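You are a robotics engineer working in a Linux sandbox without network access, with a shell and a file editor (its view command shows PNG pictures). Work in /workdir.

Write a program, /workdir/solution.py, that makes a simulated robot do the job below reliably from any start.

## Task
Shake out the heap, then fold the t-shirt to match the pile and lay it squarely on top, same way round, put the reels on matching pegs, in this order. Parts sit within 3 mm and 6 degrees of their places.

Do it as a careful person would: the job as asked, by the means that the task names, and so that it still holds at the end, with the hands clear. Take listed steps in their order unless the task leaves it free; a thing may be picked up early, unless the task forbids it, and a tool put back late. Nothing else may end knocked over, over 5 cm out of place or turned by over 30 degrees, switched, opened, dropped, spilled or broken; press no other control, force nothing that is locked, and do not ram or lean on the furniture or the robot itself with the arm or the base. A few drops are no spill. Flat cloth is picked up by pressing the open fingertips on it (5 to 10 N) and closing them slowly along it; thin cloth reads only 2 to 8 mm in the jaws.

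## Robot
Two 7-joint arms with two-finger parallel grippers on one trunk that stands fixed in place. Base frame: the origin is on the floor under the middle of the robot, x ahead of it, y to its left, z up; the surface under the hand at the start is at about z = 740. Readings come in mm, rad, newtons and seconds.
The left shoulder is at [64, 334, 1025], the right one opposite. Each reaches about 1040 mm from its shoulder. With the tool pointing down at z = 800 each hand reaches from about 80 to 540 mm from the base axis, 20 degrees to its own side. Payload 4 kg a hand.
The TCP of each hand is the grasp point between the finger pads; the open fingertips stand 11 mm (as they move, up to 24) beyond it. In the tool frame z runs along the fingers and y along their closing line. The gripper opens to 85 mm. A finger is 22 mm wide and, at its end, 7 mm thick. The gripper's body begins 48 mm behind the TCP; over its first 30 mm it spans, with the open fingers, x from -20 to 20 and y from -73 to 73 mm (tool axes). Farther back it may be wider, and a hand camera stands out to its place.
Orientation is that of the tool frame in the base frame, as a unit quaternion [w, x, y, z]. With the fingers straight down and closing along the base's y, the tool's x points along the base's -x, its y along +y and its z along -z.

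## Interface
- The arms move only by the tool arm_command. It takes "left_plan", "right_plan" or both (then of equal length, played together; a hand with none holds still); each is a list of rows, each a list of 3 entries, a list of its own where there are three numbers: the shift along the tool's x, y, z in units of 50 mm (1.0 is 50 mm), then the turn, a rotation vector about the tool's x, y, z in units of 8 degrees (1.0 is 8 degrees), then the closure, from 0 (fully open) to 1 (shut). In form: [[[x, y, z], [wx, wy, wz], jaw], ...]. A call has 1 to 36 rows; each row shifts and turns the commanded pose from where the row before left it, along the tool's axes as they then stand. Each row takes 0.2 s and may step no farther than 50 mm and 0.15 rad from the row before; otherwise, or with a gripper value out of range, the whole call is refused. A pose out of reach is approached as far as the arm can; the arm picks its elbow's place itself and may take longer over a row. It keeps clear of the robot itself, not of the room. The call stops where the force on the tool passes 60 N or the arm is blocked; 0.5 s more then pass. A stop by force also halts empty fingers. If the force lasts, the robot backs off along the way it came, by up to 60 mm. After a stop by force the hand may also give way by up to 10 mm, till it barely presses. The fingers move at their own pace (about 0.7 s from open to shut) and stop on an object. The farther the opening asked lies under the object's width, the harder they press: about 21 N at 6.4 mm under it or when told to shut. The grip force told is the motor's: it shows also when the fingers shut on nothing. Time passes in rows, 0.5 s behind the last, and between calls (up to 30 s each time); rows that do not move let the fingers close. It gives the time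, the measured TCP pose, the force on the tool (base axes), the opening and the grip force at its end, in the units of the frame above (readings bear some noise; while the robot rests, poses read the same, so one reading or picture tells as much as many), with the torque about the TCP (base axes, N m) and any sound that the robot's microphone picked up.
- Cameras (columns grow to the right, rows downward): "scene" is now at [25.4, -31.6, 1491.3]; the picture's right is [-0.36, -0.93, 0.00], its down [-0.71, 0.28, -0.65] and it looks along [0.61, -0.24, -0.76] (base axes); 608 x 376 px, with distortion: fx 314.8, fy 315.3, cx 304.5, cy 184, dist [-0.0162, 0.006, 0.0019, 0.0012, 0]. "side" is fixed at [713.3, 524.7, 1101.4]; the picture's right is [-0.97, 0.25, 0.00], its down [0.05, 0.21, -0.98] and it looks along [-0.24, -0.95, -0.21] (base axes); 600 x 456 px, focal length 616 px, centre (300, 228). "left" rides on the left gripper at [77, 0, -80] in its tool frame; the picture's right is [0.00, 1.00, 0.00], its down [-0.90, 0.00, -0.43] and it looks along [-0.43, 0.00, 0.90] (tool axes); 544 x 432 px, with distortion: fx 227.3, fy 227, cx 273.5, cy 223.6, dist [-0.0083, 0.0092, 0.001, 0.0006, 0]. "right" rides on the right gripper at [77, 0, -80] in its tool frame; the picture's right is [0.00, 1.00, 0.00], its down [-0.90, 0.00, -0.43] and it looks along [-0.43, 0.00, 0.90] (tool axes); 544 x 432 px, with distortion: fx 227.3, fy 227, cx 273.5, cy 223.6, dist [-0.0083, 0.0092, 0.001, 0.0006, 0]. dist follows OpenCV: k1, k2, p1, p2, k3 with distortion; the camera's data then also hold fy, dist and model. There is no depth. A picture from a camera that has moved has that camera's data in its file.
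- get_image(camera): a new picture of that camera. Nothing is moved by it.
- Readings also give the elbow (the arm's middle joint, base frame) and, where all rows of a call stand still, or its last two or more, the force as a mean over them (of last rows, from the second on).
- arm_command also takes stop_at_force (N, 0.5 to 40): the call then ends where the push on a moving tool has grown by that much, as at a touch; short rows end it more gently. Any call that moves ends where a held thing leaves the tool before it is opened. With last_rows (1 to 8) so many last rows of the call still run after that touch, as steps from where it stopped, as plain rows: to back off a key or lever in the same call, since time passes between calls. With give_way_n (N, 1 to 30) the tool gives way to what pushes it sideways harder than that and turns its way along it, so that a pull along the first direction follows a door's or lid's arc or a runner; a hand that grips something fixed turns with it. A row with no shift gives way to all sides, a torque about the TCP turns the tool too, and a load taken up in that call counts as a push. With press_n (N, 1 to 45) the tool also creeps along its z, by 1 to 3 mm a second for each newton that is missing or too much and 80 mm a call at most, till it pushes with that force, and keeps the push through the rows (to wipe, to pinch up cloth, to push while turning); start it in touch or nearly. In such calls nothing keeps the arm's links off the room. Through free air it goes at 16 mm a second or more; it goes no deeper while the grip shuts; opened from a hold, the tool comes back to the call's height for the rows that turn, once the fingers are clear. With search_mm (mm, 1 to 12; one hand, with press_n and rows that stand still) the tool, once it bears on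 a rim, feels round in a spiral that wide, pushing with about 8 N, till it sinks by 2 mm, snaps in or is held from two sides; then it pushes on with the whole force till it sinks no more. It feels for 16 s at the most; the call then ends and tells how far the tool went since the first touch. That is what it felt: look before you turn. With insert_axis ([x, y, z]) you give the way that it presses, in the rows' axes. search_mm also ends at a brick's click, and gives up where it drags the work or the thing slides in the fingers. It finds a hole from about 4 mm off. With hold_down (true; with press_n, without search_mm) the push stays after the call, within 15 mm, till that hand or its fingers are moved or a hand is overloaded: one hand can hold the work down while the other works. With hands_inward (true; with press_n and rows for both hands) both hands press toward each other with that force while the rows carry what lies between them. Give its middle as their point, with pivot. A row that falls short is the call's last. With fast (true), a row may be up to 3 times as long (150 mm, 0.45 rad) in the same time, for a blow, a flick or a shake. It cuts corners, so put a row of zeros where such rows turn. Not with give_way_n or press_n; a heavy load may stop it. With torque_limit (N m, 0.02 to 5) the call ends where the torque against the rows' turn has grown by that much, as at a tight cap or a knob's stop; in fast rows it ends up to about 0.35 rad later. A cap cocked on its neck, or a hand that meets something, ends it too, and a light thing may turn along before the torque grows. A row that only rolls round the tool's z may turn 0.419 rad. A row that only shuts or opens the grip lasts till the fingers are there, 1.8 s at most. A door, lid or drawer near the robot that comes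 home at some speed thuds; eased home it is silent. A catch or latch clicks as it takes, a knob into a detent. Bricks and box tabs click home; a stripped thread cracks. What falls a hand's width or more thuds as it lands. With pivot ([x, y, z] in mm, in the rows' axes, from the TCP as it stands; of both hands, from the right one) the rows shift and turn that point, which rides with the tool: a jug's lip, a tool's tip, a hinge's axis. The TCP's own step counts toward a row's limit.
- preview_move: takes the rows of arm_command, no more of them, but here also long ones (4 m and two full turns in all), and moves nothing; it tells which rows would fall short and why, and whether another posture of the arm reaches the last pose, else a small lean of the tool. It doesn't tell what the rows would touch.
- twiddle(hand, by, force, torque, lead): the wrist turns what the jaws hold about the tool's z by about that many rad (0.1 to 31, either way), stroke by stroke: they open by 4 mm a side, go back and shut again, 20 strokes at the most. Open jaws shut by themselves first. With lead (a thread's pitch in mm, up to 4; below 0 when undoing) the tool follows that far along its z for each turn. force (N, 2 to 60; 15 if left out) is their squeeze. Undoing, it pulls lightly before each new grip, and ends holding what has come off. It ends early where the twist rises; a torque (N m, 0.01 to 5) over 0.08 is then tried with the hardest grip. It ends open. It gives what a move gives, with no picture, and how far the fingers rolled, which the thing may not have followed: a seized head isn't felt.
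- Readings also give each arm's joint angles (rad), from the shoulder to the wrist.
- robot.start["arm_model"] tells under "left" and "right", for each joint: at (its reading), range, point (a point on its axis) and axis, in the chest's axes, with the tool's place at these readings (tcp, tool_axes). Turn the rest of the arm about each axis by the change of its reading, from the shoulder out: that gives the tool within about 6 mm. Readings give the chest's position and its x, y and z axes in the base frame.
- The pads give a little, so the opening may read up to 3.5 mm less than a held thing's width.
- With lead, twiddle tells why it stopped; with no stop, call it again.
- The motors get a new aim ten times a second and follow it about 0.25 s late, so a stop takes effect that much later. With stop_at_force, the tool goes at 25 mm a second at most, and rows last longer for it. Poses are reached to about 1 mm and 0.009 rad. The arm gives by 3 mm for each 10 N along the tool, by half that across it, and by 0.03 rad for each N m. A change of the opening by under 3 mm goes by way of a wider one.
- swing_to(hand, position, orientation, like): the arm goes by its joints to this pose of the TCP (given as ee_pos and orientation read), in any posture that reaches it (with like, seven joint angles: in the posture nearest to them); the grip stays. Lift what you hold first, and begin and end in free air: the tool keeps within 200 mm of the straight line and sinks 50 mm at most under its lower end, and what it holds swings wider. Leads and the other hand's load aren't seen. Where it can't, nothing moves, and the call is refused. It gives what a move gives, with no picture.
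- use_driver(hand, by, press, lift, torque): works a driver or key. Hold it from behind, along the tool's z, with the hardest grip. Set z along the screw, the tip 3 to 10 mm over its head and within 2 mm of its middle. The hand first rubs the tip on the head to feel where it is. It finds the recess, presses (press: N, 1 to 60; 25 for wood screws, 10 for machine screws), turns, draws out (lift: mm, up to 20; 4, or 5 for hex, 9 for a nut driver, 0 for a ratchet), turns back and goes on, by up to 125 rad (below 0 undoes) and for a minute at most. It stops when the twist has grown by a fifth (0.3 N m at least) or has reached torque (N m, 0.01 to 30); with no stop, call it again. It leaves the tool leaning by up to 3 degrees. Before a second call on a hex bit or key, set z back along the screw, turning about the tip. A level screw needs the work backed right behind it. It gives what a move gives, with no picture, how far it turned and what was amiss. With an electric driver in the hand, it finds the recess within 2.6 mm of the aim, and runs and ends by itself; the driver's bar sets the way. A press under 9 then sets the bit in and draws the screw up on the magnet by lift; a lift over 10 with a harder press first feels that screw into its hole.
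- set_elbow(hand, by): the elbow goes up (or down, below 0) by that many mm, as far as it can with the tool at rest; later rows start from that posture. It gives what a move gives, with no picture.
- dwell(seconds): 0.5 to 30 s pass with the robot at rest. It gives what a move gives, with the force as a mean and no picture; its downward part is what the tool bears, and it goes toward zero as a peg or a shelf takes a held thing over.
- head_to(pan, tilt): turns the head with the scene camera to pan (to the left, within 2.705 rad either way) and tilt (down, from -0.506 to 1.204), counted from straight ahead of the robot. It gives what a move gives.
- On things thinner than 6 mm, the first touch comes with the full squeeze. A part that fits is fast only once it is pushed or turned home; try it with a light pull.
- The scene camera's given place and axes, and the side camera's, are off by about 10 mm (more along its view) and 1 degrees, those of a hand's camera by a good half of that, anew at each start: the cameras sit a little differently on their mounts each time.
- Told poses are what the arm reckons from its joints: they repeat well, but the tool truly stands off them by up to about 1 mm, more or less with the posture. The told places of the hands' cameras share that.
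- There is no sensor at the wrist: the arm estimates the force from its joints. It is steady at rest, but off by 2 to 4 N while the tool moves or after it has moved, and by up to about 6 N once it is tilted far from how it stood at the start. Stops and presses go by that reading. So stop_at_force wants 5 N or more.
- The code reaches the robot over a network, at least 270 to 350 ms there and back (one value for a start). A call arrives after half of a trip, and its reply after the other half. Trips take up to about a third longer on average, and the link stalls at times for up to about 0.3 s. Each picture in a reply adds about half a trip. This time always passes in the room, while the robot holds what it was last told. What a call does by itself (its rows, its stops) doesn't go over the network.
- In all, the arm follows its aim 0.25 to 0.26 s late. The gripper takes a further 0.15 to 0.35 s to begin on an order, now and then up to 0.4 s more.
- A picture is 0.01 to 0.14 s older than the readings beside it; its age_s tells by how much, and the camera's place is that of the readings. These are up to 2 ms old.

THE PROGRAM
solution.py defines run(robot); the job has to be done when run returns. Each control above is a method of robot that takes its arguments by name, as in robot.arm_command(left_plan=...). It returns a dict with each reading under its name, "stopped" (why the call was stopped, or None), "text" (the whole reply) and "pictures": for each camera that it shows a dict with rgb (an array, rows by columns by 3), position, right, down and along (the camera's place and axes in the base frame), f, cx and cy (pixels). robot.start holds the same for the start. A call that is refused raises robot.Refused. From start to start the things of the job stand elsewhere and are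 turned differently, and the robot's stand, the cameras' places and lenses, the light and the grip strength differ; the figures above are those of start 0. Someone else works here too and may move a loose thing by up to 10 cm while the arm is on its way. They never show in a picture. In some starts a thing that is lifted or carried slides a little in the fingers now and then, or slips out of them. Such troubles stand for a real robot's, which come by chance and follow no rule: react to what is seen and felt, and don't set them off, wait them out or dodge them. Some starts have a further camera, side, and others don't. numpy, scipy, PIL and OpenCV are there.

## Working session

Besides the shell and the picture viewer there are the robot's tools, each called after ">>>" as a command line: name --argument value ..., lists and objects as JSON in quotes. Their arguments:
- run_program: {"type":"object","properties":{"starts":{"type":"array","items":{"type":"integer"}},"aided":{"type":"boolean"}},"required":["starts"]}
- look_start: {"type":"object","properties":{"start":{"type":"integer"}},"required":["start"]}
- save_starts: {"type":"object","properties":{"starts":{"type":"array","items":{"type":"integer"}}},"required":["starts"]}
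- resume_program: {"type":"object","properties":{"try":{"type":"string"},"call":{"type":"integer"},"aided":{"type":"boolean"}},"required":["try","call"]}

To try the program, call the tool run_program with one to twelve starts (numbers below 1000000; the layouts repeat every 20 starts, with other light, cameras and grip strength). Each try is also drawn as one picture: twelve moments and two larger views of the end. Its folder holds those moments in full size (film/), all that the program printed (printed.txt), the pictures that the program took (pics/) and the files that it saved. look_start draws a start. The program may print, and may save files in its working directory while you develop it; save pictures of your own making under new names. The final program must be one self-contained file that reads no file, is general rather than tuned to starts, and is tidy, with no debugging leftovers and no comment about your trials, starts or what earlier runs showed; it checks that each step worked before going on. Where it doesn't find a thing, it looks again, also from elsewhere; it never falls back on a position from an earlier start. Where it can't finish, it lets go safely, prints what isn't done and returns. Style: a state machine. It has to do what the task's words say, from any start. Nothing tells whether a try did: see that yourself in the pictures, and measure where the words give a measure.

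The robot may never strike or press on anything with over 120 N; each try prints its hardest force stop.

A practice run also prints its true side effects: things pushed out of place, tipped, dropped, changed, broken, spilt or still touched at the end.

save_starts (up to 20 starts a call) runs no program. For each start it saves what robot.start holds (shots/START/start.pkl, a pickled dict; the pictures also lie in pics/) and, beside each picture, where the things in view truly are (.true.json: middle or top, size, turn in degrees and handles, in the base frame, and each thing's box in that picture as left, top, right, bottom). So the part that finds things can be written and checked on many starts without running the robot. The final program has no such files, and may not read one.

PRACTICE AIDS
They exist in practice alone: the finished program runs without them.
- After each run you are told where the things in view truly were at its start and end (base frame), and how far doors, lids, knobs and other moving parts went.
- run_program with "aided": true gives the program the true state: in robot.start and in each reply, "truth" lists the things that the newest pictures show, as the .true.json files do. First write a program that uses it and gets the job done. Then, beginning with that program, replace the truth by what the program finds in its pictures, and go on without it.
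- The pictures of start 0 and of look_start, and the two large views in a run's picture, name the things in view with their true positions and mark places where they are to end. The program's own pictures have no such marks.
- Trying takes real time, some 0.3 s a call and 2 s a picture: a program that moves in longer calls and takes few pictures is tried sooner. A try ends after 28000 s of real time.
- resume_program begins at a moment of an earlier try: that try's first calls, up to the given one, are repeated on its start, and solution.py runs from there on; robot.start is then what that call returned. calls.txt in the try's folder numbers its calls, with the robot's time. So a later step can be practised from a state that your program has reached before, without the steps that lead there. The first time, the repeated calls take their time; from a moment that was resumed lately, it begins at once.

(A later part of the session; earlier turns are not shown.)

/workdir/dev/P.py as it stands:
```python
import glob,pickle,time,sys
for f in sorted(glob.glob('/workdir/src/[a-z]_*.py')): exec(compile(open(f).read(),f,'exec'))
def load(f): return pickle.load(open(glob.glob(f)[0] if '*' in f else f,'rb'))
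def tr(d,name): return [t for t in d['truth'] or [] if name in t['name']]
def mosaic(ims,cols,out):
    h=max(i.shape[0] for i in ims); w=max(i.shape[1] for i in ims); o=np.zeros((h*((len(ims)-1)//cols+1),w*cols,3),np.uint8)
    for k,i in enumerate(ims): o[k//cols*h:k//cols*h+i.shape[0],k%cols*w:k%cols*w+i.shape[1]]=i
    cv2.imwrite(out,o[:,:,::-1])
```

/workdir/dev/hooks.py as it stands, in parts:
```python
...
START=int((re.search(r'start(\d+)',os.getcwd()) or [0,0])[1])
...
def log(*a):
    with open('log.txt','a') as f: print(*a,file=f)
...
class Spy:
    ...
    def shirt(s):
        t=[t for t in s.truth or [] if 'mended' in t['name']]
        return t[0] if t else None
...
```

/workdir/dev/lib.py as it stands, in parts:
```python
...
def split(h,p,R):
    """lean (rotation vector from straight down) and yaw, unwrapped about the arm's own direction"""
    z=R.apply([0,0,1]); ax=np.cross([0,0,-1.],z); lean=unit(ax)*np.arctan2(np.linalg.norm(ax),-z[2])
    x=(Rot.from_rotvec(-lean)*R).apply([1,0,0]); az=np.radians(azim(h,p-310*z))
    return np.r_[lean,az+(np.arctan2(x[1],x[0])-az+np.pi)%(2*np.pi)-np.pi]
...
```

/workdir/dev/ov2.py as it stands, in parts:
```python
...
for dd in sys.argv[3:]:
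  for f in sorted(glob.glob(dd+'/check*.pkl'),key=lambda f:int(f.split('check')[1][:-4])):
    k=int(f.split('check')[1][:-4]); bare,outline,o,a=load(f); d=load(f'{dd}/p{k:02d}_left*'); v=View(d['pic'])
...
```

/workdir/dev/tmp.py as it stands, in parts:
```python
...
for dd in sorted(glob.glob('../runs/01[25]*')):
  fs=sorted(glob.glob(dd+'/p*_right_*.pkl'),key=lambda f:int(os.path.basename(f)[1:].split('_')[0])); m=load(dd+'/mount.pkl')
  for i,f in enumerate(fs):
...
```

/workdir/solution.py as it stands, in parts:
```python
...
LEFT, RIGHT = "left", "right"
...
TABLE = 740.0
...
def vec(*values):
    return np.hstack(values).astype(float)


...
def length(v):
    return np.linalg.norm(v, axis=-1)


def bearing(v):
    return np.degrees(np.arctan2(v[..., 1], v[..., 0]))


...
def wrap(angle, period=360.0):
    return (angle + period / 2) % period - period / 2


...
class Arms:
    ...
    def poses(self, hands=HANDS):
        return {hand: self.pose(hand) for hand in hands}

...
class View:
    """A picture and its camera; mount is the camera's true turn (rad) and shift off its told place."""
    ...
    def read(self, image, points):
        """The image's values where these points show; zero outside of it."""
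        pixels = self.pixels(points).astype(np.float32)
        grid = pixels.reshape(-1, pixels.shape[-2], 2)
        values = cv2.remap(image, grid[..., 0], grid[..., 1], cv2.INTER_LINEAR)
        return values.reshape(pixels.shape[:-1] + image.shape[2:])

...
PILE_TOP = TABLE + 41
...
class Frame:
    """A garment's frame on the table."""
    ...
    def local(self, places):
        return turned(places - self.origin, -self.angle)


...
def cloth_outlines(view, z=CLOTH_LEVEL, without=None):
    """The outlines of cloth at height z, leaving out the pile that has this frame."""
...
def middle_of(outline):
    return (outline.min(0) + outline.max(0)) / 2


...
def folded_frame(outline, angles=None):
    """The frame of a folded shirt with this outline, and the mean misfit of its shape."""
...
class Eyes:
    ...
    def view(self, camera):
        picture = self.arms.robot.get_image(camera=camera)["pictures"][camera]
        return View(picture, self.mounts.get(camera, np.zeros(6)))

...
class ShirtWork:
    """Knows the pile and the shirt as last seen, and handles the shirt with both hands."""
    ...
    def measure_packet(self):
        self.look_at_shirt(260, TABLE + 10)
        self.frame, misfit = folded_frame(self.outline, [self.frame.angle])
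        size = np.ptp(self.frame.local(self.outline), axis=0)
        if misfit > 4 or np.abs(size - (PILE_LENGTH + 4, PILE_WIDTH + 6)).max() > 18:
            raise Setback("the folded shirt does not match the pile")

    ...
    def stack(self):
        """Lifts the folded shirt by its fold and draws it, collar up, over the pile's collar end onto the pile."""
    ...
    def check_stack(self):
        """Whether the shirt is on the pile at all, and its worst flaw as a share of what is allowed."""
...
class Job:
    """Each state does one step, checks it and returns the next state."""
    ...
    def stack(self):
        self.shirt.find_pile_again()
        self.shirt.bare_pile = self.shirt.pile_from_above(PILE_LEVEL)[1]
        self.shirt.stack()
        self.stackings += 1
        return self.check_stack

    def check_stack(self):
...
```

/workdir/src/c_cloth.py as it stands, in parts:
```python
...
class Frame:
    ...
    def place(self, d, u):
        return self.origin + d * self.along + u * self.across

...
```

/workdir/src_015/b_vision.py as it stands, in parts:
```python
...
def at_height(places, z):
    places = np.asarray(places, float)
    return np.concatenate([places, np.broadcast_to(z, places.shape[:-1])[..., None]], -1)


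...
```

View /tmp/o16.png

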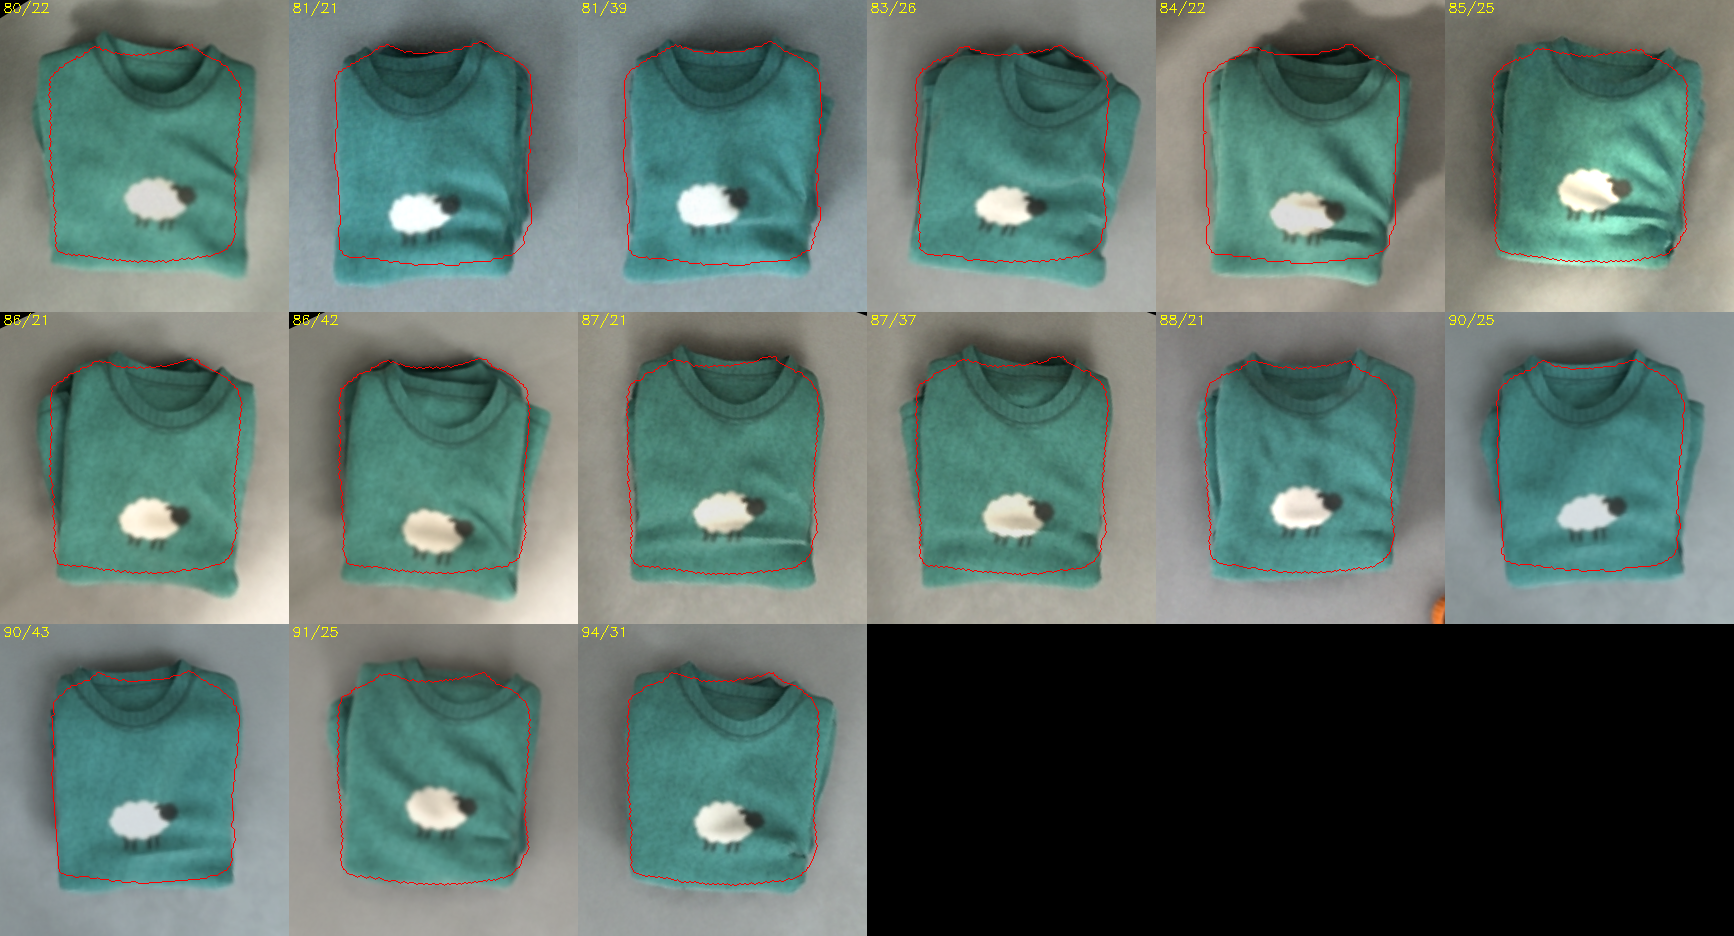

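View /tmp/o15.png

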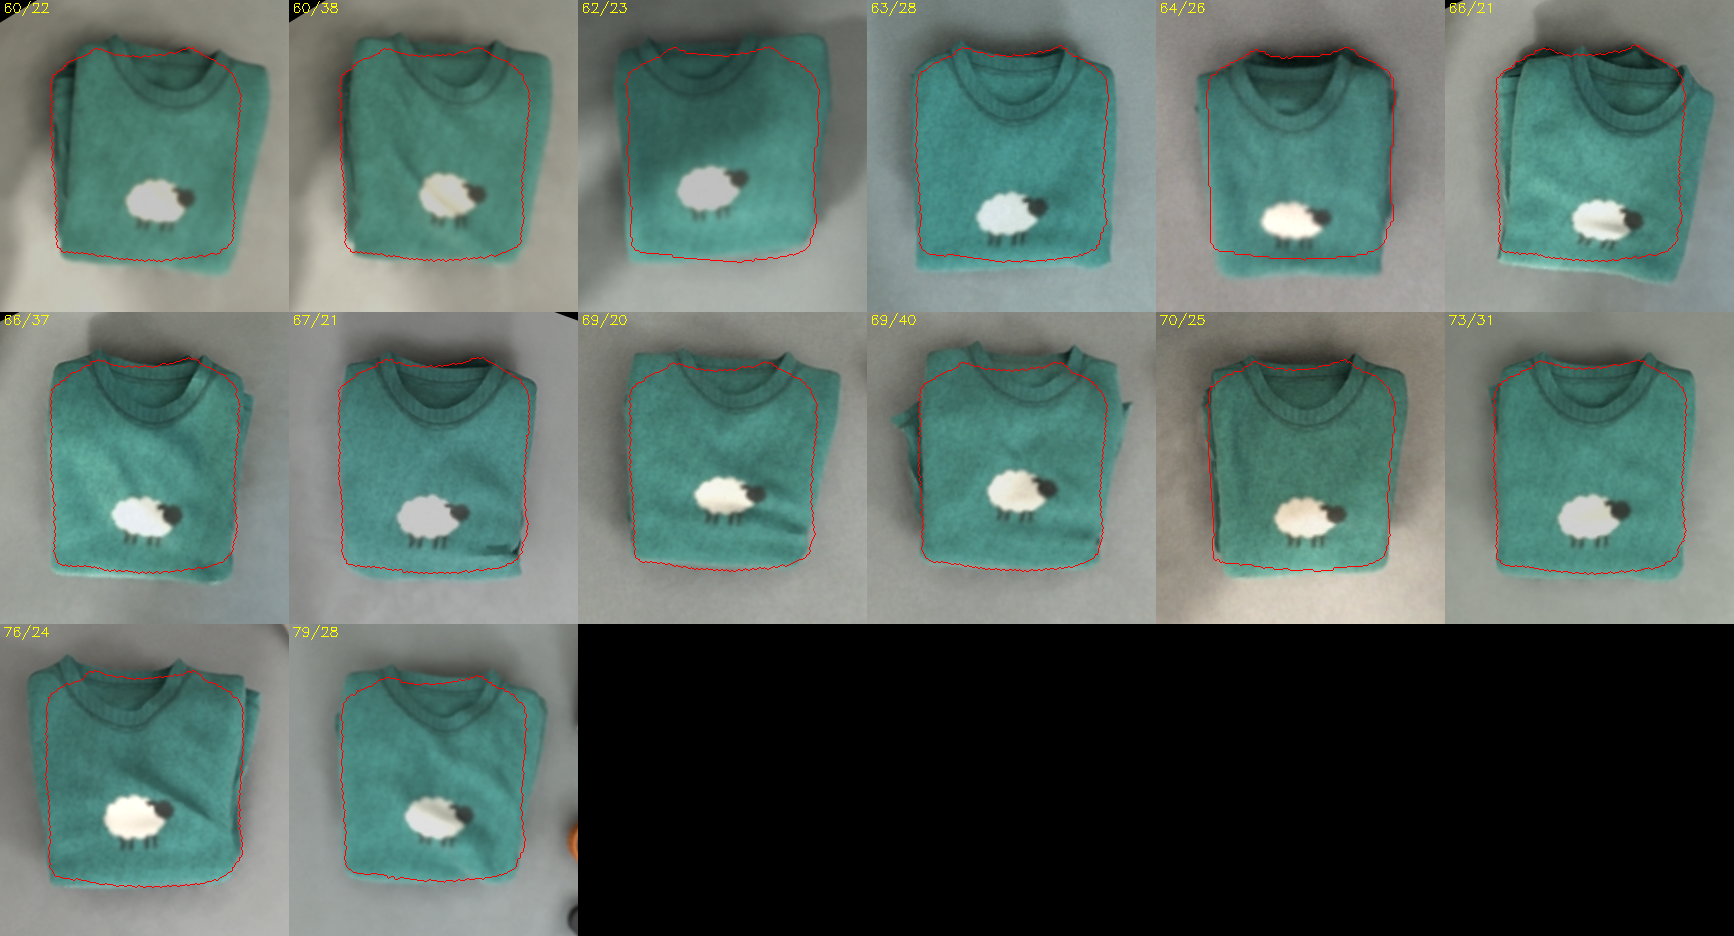

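```bash
cd /workdir; for s in 83 86 85 91 80; do grep -n -B6 -A12 '^==stack' runs/016_start$s/log.txt | head -20 | cut -c1-260 | grep -v pkl | head -16; echo; done | head -60; cat dev/exp14.py
```

```text
201-#185 t=531.9 R2546 travel<look r:429,174,1076 w85.2 F-1,-4,0 e-2  | 327,-69,760 357,-159,761 399,-146,745 433,-71,758 339,-105,742 o0.27 z780
203-#187 t=536.6 R2552 travel<rest r:450,-450,985 w85.2 F-1,-1,1 e-0  | 327,-69,760 357,-159,761 399,-146,745 433,-71,758 339,-105,742 o0.27 z780
204-#188 t=539.1 R2554 travel<look l:464,265,1086 w27.9 F1,0,2 e2  | 327,-69,760 357,-159,761 399,-146,745 433,-71,758 339,-105,742 o0.27 z780
205-#189 t=541.2 R2556 set_opening<look l:464,266,1085 w85.2 F1,0,2 e2  | 327,-69,760 357,-159,761 399,-146,745 433,-71,758 339,-105,742 o0.27 z780
207:==stack
208-#191 t=547.4 R2563 travel<pinch r:519,-185,878 w85.2 F-1,-4,2 e-2  | 327,-69,760 357,-159,761 399,-146,745 433,-71,758 339,-105,742 o0.27 z780
209-#192 t=553.6 R2568 travel<pinch l:506,-29,876 w85.2 F2,0,1 e1  | 327,-69,760 357,-159,761 399,-146,745 433,-71,758 339,-105,742 o0.27 z780
210-#193 t=555.4 R2571 pinch<stack l:506,-29,794 w60.5 F0,-1,2 e2 r:520,-185,794 w60.5 F1,-2,0 e-2  | 327,-69,760 357,-159,761 399,-146,745 433,-71,758 339,-105,742 o0.27 z780
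211-#194 t=557.6 R2587 pinch<stack l:505,-30,771 w60.5 F0,0,2 e2 stopped in row 3 (left hand): F by as much as was asked; the c | 327,-69,760 357,-159,761 399,-146,745 433,-71,758 339,-105,742 o0.27 z780
212-#195 t=559.9 R2616 pinch<stack r:520,-184,768 w60.5 F0,-2,2 e-2 stopped in row 3 (right hand): F by as much as was asked; the  | 327,-69,759 357,-159,761 399,-146,745 433,-71,758 339,-105,742 o0.27 z781
213-#196 t=562.4 R2670 pinch<stack l:504,-31,769 w8.4 F0,0,11 e2 r:520,-184,768 w7.8 F-2,-3,16 e-2  | 352,-61,762 377,-161,761 409,-144,745 454,-69,758 355,-98,742 o0.24 z787
214-#197 t=569.8 R2813 carry<stack l:427,352,827 w6.8 F0,-2,1 e3 r:409,191,822 w6.5 F-1,0,3 e10  | 561,346,793 548,216,786 530,243,807 489,316,789 576,297,785 o0.25 z831
215-#198 t=571.7 R2849 set_opening<release l:427,352,827 w30.1 F0,-1,1 e3 r:409,191,822 w30.4 F-2,0,1 e9  | 562,347,791 549,216,786 533,245,804 490,317,790 578,298,784 o0.27 z828
216-#199 t=574.0 R2868 release<stack l:381,361,946 w30.1 F2,0,2 e0 r:367,196,944 w30.4 F-1,-1,2 e6  | 562,347,791 548,216,786 532,245,805 489,317,790 578,298,784 o0.29 z819
217-==check_stack
218-LAID {'name': 'mended teal t-shirt', 'centre': [478.0, 270.0, 795.0], 'corners': [[394.0, 340.0, 807.0], [392.0, 183.0, 797.0], [575.0, 201.0, 786.0], [563.0, 359.0, 805.0]], 'top_z': 819.0, 'own_corners': [[562.0, 347.0, 791.0], [548.0, 216.0, 786.0], [53

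151-#139 t=379.5 R1722 travel<look r:367,180,1075 w85.1 F1,-1,1 e-3  | 336,-81,745 340,-150,762 438,-148,749 440,-84,758 333,-95,742 o0.27 z788
153-#141 t=384.3 R1728 travel<rest r:450,-450,985 w85.1 F-1,0,2 e-1  | 336,-81,745 340,-150,762 438,-148,749 440,-84,758 333,-95,742 o0.27 z788
154-#142 t=386.5 R1731 travel<look l:428,290,1083 w28.3 F-1,0,1 e2  | 336,-81,745 340,-150,762 438,-148,749 440,-84,758 333,-95,742 o0.27 z788
155-#143 t=388.3 R1732 set_opening<look l:428,290,1083 w85.1 F-2,0,0 e2  | 336,-81,745 340,-150,762 438,-148,749 440,-84,758 333,-95,742 o0.27 z788
157:==stack
158-#145 t=395.4 R1740 travel<pinch r:515,-159,878 w85.1 F1,0,0 e-0  | 336,-81,745 340,-150,762 438,-148,749 440,-84,758 333,-95,742 o0.27 z788
159-#146 t=401.6 R1745 travel<pinch l:505,-18,876 w85.1 F-2,-2,1 e1  | 336,-81,745 340,-150,762 438,-148,749 440,-84,758 333,-95,742 o0.27 z788
160-#147 t=403.4 R1747 pinch<stack l:506,-17,794 w59.9 F-1,-1,0 e2 r:515,-159,795 w60.5 F-1,-1,0 e-1  | 336,-81,745 340,-150,762 438,-148,749 440,-84,758 333,-95,742 o0.27 z788
161-#148 t=405.8 R1767 pinch<stack l:506,-18,768 w60.5 F-2,-1,2 e2 stopped in row 3 (left hand): F by as much as was asked; the c | 336,-81,744 340,-150,762 438,-148,749 440,-84,758 333,-95,742 o0.27 z788
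162-#149 t=407.8 R1797 pinch<stack r:516,-159,767 w60.5 F-1,-2,5 e-0  | 336,-81,744 341,-150,761 438,-148,749 440,-84,758 333,-95,742 o0.27 z788
163-#150 t=410.3 R1867 pinch<stack l:506,-18,768 w7.6 F-1,-1,12 e2 r:516,-157,769 w6.7 F-3,-1,19 e-1  | 355,-73,745 362,-163,763 448,-148,749 450,-85,758 344,-93,742 o0.25 z789
164-#151 t=417.7 R2093 carry<stack l:344,318,836 w7.3 F-1,0,2 e-11 r:365,180,818 w6.4 F1,1,1 e9  | 467,346,792 510,217,792 444,223,798 407,288,786 497,321,782 o0.26 z831
165-#152 t=419.1 R2127 set_opening<release l:344,319,836 w30.0 F-1,1,1 e-11 r:366,180,816 w30.5 F0,-2,2 e8  | 468,346,791 512,215,791 447,224,799 407,288,786 500,320,782 o0.27 z838
166-#153 t=422.1 R2155 release<stack l:307,303,955 w30.0 F-1,2,1 e-8 r:326,164,937 w30.5 F0,-1,1 e-1  | 468,346,791 512,216,791 445,224,799 407,288,786 500,320,782 o0.3 z819
167-==check_stack
168-LAID {'name': 'mended teal t-shirt', 'centre': [408.0, 273.0, 795.0], 'corners': [[305.0, 316.0, 810.0], [362.0, 171.0, 793.0], [530.0, 240.0, 786.0], [468.0, 387.0, 796.0]], 'top_z': 819.0, 'own_corners': [[468.0, 346.0, 791.0], [512.0, 216.0, 791.0], [44

171-#158 t=428.2 R1921 travel<look r:541,207,1065 w85.3 F0,-1,0 e-4  | 342,-33,744 345,-98,747 406,-80,765 419,-22,756 337,-54,742 o0.26 z780
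173-#160 t=432.7 R1929 travel<rest r:449,-450,984 w85.3 F1,-3,2 e-1  | 342,-33,744 345,-98,747 406,-80,765 419,-22,756 337,-54,742 o0.26 z780
174-#161 t=435.0 R1932 travel<look l:541,300,1077 w27.9 F-1,-1,0 e2  | 342,-33,744 345,-98,747 406,-80,765 419,-22,756 337,-54,742 o0.26 z780
175-#162 t=436.8 R1934 set_opening<look l:541,300,1077 w85.3 F-1,-1,0 e2  | 342,-33,744 345,-98,747 406,-80,765 419,-22,756 337,-54,742 o0.26 z780
177:==stack
178-#164 t=444.1 R1944 travel<pinch r:521,-125,878 w85.3 F0,-4,2 e-0  | 342,-33,744 345,-98,747 406,-80,765 419,-22,756 337,-54,742 o0.26 z780
179-#165 t=449.9 R1950 travel<pinch l:509,12,876 w85.3 F2,-1,0 e1  | 342,-33,744 345,-98,747 406,-80,765 419,-22,756 337,-54,742 o0.26 z780
180-#166 t=451.5 R1957 pinch<stack l:510,11,794 w60.5 F2,0,1 e2 r:521,-125,795 w60.5 F0,-1,2 e0  | 342,-33,744 345,-98,747 406,-80,765 419,-22,756 337,-54,742 o0.26 z780
181-#167 t=453.9 R1992 pinch<stack l:510,11,770 w60.5 F1,-1,2 e2 stopped in row 3 (left hand): F by as much as was asked; the c | 342,-33,744 345,-98,747 406,-80,765 419,-22,756 337,-54,742 o0.27 z779
182-#168 t=455.9 R2030 pinch<stack r:521,-126,767 w60.5 F0,-1,6 e0  | 342,-33,744 345,-98,747 406,-80,765 419,-22,757 337,-54,742 o0.27 z778
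183-#169 t=458.3 R2099 pinch<stack l:511,11,768 w7.1 F2,0,10 e3 r:521,-125,768 w8.2 F-4,0,20 e0  | 366,-25,745 363,-100,749 421,-79,765 432,-22,756 350,-54,742 o0.25 z778
184-#170 t=466.1 R2294 carry<stack l:546,328,829 w6.5 F1,-1,0 e-2 r:602,199,815 w6.5 F0,1,0 e9  | 663,394,787 732,294,785 682,316,789 630,359,790 714,362,782 o0.26 z832
185-#171 t=467.6 R2325 set_opening<release l:547,328,829 w30.3 F0,0,0 e-2 r:602,199,814 w30.3 F-1,-2,0 e9  | 663,394,786 733,294,785 682,316,788 631,359,790 716,362,782 o0.27 z828
186-#172 t=469.8 R2356 release<stack l:506,307,949 w30.3 F1,1,-1 e-5 r:562,177,935 w30.3 F0,-4,1 e7  | 663,394,786 733,294,785 682,316,789 631,359,790 716,362,782 o0.28 z817
187-==check_stack
188-LAID {'name': 'mended teal t-shirt', 'centre': [635.0, 300.0, 794.0], 'corners': [[528.0, 312.0, 807.0], [603.0, 186.0, 799.0], [761.0, 288.0, 788.0], [670.0, 422.0, 791.0]], 'top_z': 817.0, 'own_corners': [[663.0, 394.0, 786.0], [733.0, 294.0, 785.0], [68

185-#171 t=479.8 R2292 travel<look r:484,209,1064 w85.2 F0,0,2 e-3  | 346,6,747 352,-96,748 413,-122,754 417,-26,754 337,-55,742 o0.26 z775
187-#173 t=484.7 R2298 travel<rest r:450,-450,984 w85.2 F0,0,2 e-1  | 346,6,747 352,-96,748 413,-122,754 417,-26,754 337,-55,742 o0.26 z775
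188-#174 t=487.2 R2300 travel<look l:498,352,1082 w27.6 F2,-2,1 e1  | 346,6,747 352,-96,748 413,-122,754 417,-26,754 337,-55,742 o0.26 z775
189-#175 t=489.8 R2303 set_opening<look l:498,351,1083 w85.2 F1,-2,2 e1  | 346,6,747 352,-96,748 413,-122,754 417,-26,754 337,-55,742 o0.26 z775
191:==stack
192-#177 t=496.2 R2311 travel<pinch r:525,-124,878 w85.2 F0,0,3 e-2  | 346,6,747 352,-96,748 413,-122,754 417,-26,754 337,-55,742 o0.26 z775
193-#178 t=502.4 R2317 travel<pinch l:518,17,877 w85.2 F0,-2,2 e1  | 346,6,747 352,-96,748 413,-122,754 417,-26,754 337,-55,742 o0.26 z775
194-#179 t=504.5 R2320 pinch<stack l:518,17,793 w60.4 F2,-1,3 e2 r:525,-124,794 w60.0 F-2,0,2 e-3  | 346,6,747 352,-96,748 413,-122,754 417,-26,754 337,-55,742 o0.26 z775
195-#180 t=507.0 R2345 pinch<stack l:518,16,769 w60.4 F-1,-1,5 e2 stopped in row 3 (left hand): F by as much as was asked; the c | 347,6,747 352,-96,748 413,-122,754 417,-26,754 337,-55,742 o0.26 z775
def wrapm(cls,name):
    f=getattr(cls,name)
    def g(self,*a,**k):
        log('=='+name,*[np.round(x,1).tolist() for x in a]); SPY.tag=name
        try:
            r=f(self,*a,**k)
            if name in('find_stray','stand_up','check_pegs'): log('->',name,r and [x.round(2).tolist() for x in r],sorted(map(int,self.filled)),[(t['name'][:3],[int(c) for c in t['centre']],t['tilt']) for t in SPY.truth if 'reel' in t['name'] and (t['tilt']%180 or t['centre'][2]!=758) and length(self.pegs[:,:2]-t['centre'][:2]).min()>4])
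            return r
        except Setback as x: log('SETBACK',x); raise
    setattr(cls,name,g)
for n in 'find_pegs find_reels pick put put_back find_stray stand_up check_pegs'.split(): wrapm(ReelWork,n)
RNG=np.random.default_rng(START); DROPS=[0,set()]
_carry=ReelWork.carry
def carry(w,p,q):
    if SPY.tag=='pick' and J.peg not in DROPS[1] and RNG.random()<.55:
        DROPS[1].add(J.peg); f=RNG.uniform(0.05,.95)**.6; p,q=unwound(RIGHT,p),unwound(RIGHT,q)
        w.arms.move({RIGHT:p},{RIGHT:p+(q-p)*f},{RIGHT:q,'open':42},pace=WITH_REEL); log('DROPPED',round(f,2)); raise Setback('dropped')
    _carry(w,p,q)
ReelWork.carry=carry
def run(robot):
    global SPY,J
    SPY=Spy(robot); SPY.cloth=False; J=j=Job(SPY)
    def prep():
        j.arms.rest(LEFT); j.reels.middle=j.eyes.calibrate(); pickle.dump(j.eyes.mounts[RIGHT],open('mount.pkl','wb')); return j.find_pegs
    j.prepare=prep; j.run(); pickle.dump(j.reels.pegs,open('pegs.pkl','wb'))
    log('DONE',j.steps_done,j.setbacks,j.reel_tries)
```

```bash
cd /workdir/dev; cat > mkstate.py <<'EOF'
from P import *
import re
# mkstate.py rundirs : literals for resuming just before the (first) stack
S={}
for dd in sys.argv[1:]:
    s=int(dd.split('start')[1]); L=open(dd+'/log.txt').read().split('\n')
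    if '==stack' not in L: continue
    i=L.index('==stack'); call=int(L[i-1].split()[0][1:])
    mount=load(dd+'/mount.pkl'); f=sorted(glob.glob(dd+'/check*.pkl'),key=lambda f:int(f.split('check')[-1][:-4]))[0]; bare,_,o,a=load(f)
    k=int(f.split('check')[-1][:-4]); pf=[p for p in sorted(glob.glob(dd+'/p*measure_packet.pkl')) if int(p.split('/')[-1][1:3])<k][-1]
    v=View(load(pf)['pic'],mount); out=cloth_outlines(v,TABLE+10,Frame(o,a)); out=min(out,key=lambda q:length(middle_of(q)-(400,-80))); F,mis=folded_frame(out,[0.0001])
    S[s]=dict(mount=mount.round(5).tolist(),pile=(o.round(1).tolist(),round(float(a),2)),frame=(F.origin.round(1).tolist(),round(float(F.angle),2)),outline=out.astype(int).tolist(),bare=bare.astype(int).tolist())
    print(s,'call',call,S[s]['pile'],S[s]['frame'],round(mis,1),np.ptp(F.local(out),axis=0).round())
open('state.py','w').write('STATE='+repr(S).replace(' ','')+'\n')
EOF
python mkstate.py ../runs/016_start* ../runs/015_start*
cat > exp17.py <<'EOF'
def setup(robot):
    global SPY,J
    SPY=Spy(robot); J=Job(SPY); w=J.shirt; s=STATE[START]
    J.eyes.mounts[RIGHT]=np.array(s['mount']); w.pile=Frame(*s['pile']); w.frame=Frame(*s['frame']); w.outline=np.array(s['outline'],float); w.bare_pile=np.array(s['bare'],float)
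    return w
def rel(w,tag):
    p=w.arms.poses(); m=(p[LEFT][:3]+p[RIGHT][:3])/2; F=Frame(m[:2],bearing(p[LEFT][:2]-p[RIGHT][:2])+90); t=SPY.shirt()
    if t: log('REL',tag,'z',round(m[2]-PILE_TOP),'ang',round(wrap(F.angle-w.pile.angle),1),*[vec(F.local(np.array(q[:2])),q[2]-m[2]).round().astype(int).tolist() for q in [t['neck']]+t['own_corners'][:2]],'leans',p[LEFT][3:].round(),p[RIGHT][3:].round())
def snap(tag,cams=(LEFT,RIGHT,'scene')):
    SPY.tag=tag
    for c in cams: J.eyes.view(c)
def finish(w):
    P=w.pile; SPY.tag='check'; r=w.check_stack(); log('FLAW',r); pickle.dump((w.bare_pile,w.outline,P.origin,P.angle),open(f'check{SPY.k}.pkl','wb'))
_carry=ShirtWork.carry
def carry(w,*stops,**k):
    rel(w,'pinched')
    for i,s in enumerate(stops):
        _carry(w,s,**k); rel(w,i)
        if i in(3,5,7): snap(f'stop{i}')
    for i in (6,5,4,3,4,5,6,7):
        _carry(w,{**stops[i],'rows':3},**k); rel(w,i)
ShirtWork.carry=carry
def run(robot):
    w=setup(robot); snap('s',['scene']); w.stack(); finish(w)
EOF
cd ..; cat src/[a-z]_*.py dev/hooks.py dev/state.py dev/exp17.py > solution.py
```

```text
80 call 145 ([518.7, 310.6], -158.01) ([319.8, -110.5], 4.47) 2.2 [198. 189.]
81 call 144 ([535.9, 278.4], -177.32) ([326.6, -99.0], 2.15) 2.2 [194. 173.]
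83 call 190 ([590.3, 249.6], 173.07) ([326.2, -128.6], 6.2) 3.1 [192. 183.]
84 call 146 ([533.9, 283.2], -178.71) ([330.2, -90.7], 2.4) 3.0 [194. 167.]
85 call 163 ([730.5, 344.9], -151.63) ([328.9, -71.3], 3.07) 2.3 [196. 171.]
86 call 144 ([516.5, 301.1], -163.12) ([323.0, -101.2], 2.16) 2.0 [195. 173.]
87 call 131 ([524.3, 217.7], 149.86) ([328.7, -105.2], 2.18) 2.0 [197. 177.]
88 call 144 ([761.6, 341.2], 165.04) ([329.9, -48.8], 1.95) 2.2 [193. 180.]
90 call 151 ([539.2, 289.5], -176.7) ([342.5, -69.8], -2.12) 2.0 [196. 183.]
91 call 176 ([649.2, 294.8], 160.82) ([332.7, -63.8], 1.63) 2.5 [201. 177.]
94 call 223 ([659.6, 379.3], -155.38) ([329.1, -84.2], 6.88) 1.6 [192. 170.]
60 call 157 ([517.6, 311.6], -157.75) ([325.2, -98.9], 3.0) 3.3 [196. 163.]
62 call 148 ([643.6, 282.9], 176.55) ([331.6, -67.5], -0.1) 1.3 [194. 170.]
63 call 208 ([591.8, 247.6], 171.66) ([258.7, -92.8], 0.38) 2.7 [192. 181.]
64 call 166 ([533.4, 281.5], -178.8) ([325.0, -92.8], 1.35) 2.8 [198. 171.]
66 call 144 ([516.2, 303.6], -161.79) ([329.7, -92.7], 1.35) 1.9 [193. 177.]
67 call 144 ([525.3, 218.6], 150.21) ([325.5, -115.4], 5.09) 1.4 [195. 172.]
69 call 129 ([645.4, 391.3], -155.11) ([326.4, -53.1], 0.87) 1.4 [192. 173.]
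70 call 151 ([538.4, 288.3], -176.06) ([326.9, -104.6], 4.27) 2.7 [195. 170.]
73 call 165 ([615.3, 368.0], -163.84) ([329.2, -39.0], -1.93) 1.2 [193. 171.]
76 call 162 ([741.0, 382.5], -147.46) ([320.4, -64.5], 2.98) 2.2 [192. 180.]
79 call 245 ([706.5, 375.8], 172.32) ([330.0, -64.5], 2.95) 1.6 [192. 177.]
```

>>> resume_program --try "016_start83" --call 189 --aided true

```text
start 83: the program ran to its end; ended at 614 s after 38 calls; force stops 0; side effects: none; picture: runs/017_start83/film.png
truly, at the start (base frame, mm): mended teal t-shirt middle [557.0, -112.0, 773.0], its own corners (two of the hem, then the upper outer ends) [[459.0, -138.0, 742.0], [550.0, -150.0, 742.0], [630.0, -179.0, 743.0], [516.0, -44.0, 744.0]], the middle of its top edge [659.0, -78.0, 749.0], 22% lying open; blue darning wool reel middle [470.0, -415.0, 758.0], turned -122.0 degrees; green darning wool reel middle [522.0, -476.0, 758.0], turned -91.0 degrees; orange darning wool reel middle [540.0, -415.0, 758.0], turned -123.0 degrees; purple darning wool reel middle [663.0, -536.0, 758.0], turned -98.0 degrees; red darning wool reel middle [620.0, -413.0, 758.0], turned -96.0 degrees; yellow darning wool reel middle [736.0, -554.0, 758.0], turned -70.0 degrees; folded teal t-shirt middle [496.0, 261.0, 770.0], turned -97.0 degrees; folded teal t-shirt middle [501.0, 265.0, 750.0], turned -100.0 degrees
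truly, at the end (base frame, mm): mended teal t-shirt middle [479.0, 263.0, 795.0], its own corners (two of the hem, then the upper outer ends) [[563.0, 349.0, 792.0], [547.0, 207.0, 784.0], [539.0, 231.0, 803.0], [493.0, 303.0, 789.0]], the middle of its top edge [585.0, 283.0, 782.0], 29% lying open; blue darning wool reel middle [470.0, -415.0, 758.0], turned -122.0 degrees; green darning wool reel middle [522.0, -476.0, 758.0], turned -91.0 degrees; orange darning wool reel middle [540.0, -415.0, 758.0], turned -123.0 degrees; purple darning wool reel middle [663.0, -536.0, 758.0], turned -98.0 degrees; red darning wool reel middle [620.0, -413.0, 758.0], turned -96.0 degrees; yellow darning wool reel middle [736.0, -554.0, 758.0], turned -70.0 degrees; folded teal t-shirt middle [496.0, 261.0, 770.0], turned -97.0 degrees; folded teal t-shirt middle [501.0, 265.0, 750.0], turned -100.0 degrees
```

```bash
cd /workdir; d=$(ls -d runs/017*); echo $d; grep -E 'REL|FLAW' $d/log.txt; tail -3 $d/log.txt | cut -c1-150; ls $d
```

```text
runs/017_start83
REL pinched z -35 ang 12.3 [149, -26, -3] [149, -65, 16] [134, 40, 15] leans [-14. -24.  96.] [-16.  -2.  96.]
REL 0 z 28 ang 12.4 [124, -26, -67] [128, -64, -53] [112, 36, -54] leans [-14. -24.  96.] [-14.  -0.  96.]
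REL 1 z 118 ang 12.2 [17, -26, -156] [34, -73, -144] [34, 33, -133] leans [  2. -20.  96.] [-5.  5. 96.]
REL 2 z 201 ang 12.4 [-4, -26, -166] [31, -74, -147] [34, 34, -134] leans [  2. -20.  96.] [-7.  2. 96.]
REL 3 z 200 ang 0.2 [-12, -28, -165] [32, -73, -148] [33, 38, -130] leans [-1. -8. 83.] [ 2. 20. 83.]
REL 4 z 149 ang 0.7 [-9, -29, -166] [29, -77, -149] [34, 43, -133] leans [  2. -14.  83.] [ 7. 12. 83.]
REL 5 z 113 ang 0.9 [-86, -30, -137] [-57, -84, -122] [-49, 43, -112] leans [  4. -20.  83.] [14. -0. 83.]
REL 6 z 60 ang 0.5 [-140, -35, -68] [-109, -89, -57] [-106, 42, -59] leans [ 10. -18.  83.] [28.  0. 83.]
REL 7 z 28 ang 0.8 [-154, -34, -26] [-127, -90, -22] [-125, 45, -25] leans [ 14. -24.  83.] [21. -0. 83.]
REL 6 z 60 ang 0.8 [-126, -28, -59] [-92, -90, -56] [-89, 44, -57] leans [ 10. -18.  83.] [28.  0. 83.]
REL 5 z 114 ang 0.6 [-72, -28, -115] [-31, -92, -112] [-28, 44, -113] leans [  4. -20.  83.] [14. -0. 83.]
REL 4 z 148 ang 1.4 [-17, -30, -166] [22, -88, -149] [32, 41, -136] leans [  2. -14.  83.] [ 7. 12. 83.]
REL 3 z 200 ang 1.0 [-16, -26, -167] [28, -85, -151] [30, 39, -132] leans [-1. -8. 83.] [ 3. 20. 83.]
REL 4 z 148 ang 0.4 [-21, -28, -167] [25, -87, -151] [26, 45, -137] leans [  3. -13.  83.] [ 7. 12. 83.]
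REL 5 z 113 ang 1.0 [-87, -30, -139] [-58, -91, -124] [-54, 46, -112] leans [  3. -21.  83.] [14.  0. 83.]
REL 6 z 61 ang 0.1 [-142, -36, -67] [-112, -96, -57] [-111, 44, -60] leans [ 11. -18.  83.] [28.  0. 83.]
REL 7 z 28 ang 0.8 [-156, -34, -26] [-129, -96, -16] [-128, 46, -25] leans [ 14. -24.  83.] [21. -0. 83.]
FLAW (True, np.float64(0.8319149419971112))
#37 t=613.4 R673 set_opening<look l:464,266,1086 w85.2 F0,-1,1 e2  | 563,349,792 547,207,784 539,231,803 493,303,789 585,283,782 o0.29 z819
#38 p11_left_check.pkl
FLAW (True, np.float64(0.8319149419971112))
calls.pk
calls.txt
check11.pkl
film
film.png
log.txt
p01_scene_s.pkl
p02_left_stop3.pkl
p03_right_stop3.pkl
p04_scene_stop3.pkl
p05_left_stop5.pkl
p06_right_stop5.pkl
p07_scene_stop5.pkl
p08_left_stop7.pkl
p09_right_stop7.pkl
p10_scene_stop7.pkl
p11_left_check.pkl
pics
printed.txt
solution.py
```

```bash
cd /workdir/dev; cat > pk.py <<'EOF'
from P import *
import re
# pk.py out tag rundirs : packet pictures with the fitted frame and the true neck
ims=[]
for dd in sys.argv[3:]:
  L=open(dd+'/log.txt').read().split('\n'); mount=load(dd+'/mount.pkl')
  for pf in sorted(glob.glob(dd+f'/p*{sys.argv[2]}.pkl')):
    d=load(pf); v=View(d['pic'],mount); t=tr(d,'mended')[0]; n=np.array(t['neck'][:2])
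    out=min(cloth_outlines(v,TABLE+10),key=lambda q:length(middle_of(q)-(400,-80))); F,mis=folded_frame(out,[0.0001])
    D,U=np.meshgrid(np.arange(-30,230,.9),np.arange(125,-125,-.9),indexing='ij'); G=Frame(F.origin,0); pl=G.place(D[...,None],U[...,None])
    im=v.read(v.rgb,at_height(pl,TABLE+10)); im=np.clip(im.astype(float)*150/np.percentile(im,75).clip(60),0,255).astype(np.uint8)
    px=lambda p:np.stack([(125-G.local(p)[...,1])/.9,(G.local(p)[...,0]+30)/.9],-1).astype(np.int32)
    cv2.polylines(im,[px(np.array([F.place(0,0),F.place(195,0)])),px(np.array([F.place(195,86),F.place(195,-86)]))],False,(255,0,0),1); cv2.circle(im,tuple(px(n).tolist()),4,(255,255,0),-1)
    for q in t['own_corners'][:2]: cv2.circle(im,tuple(px(np.array(q[:2])).tolist()),3,(255,0,255),-1)
    cv2.putText(im,dd.split('start')[1]+'/'+pf.split('/p')[-1][:2]+f' {F.angle:.0f} {F.local(n).round()}',(3,12),0,0.45,(255,255,0)); ims.append(im)
mosaic(ims,6,sys.argv[1])
EOF
python pk.py /tmp/pk.png measure_packet ../runs/016_start*
```

```text
(no output)
```

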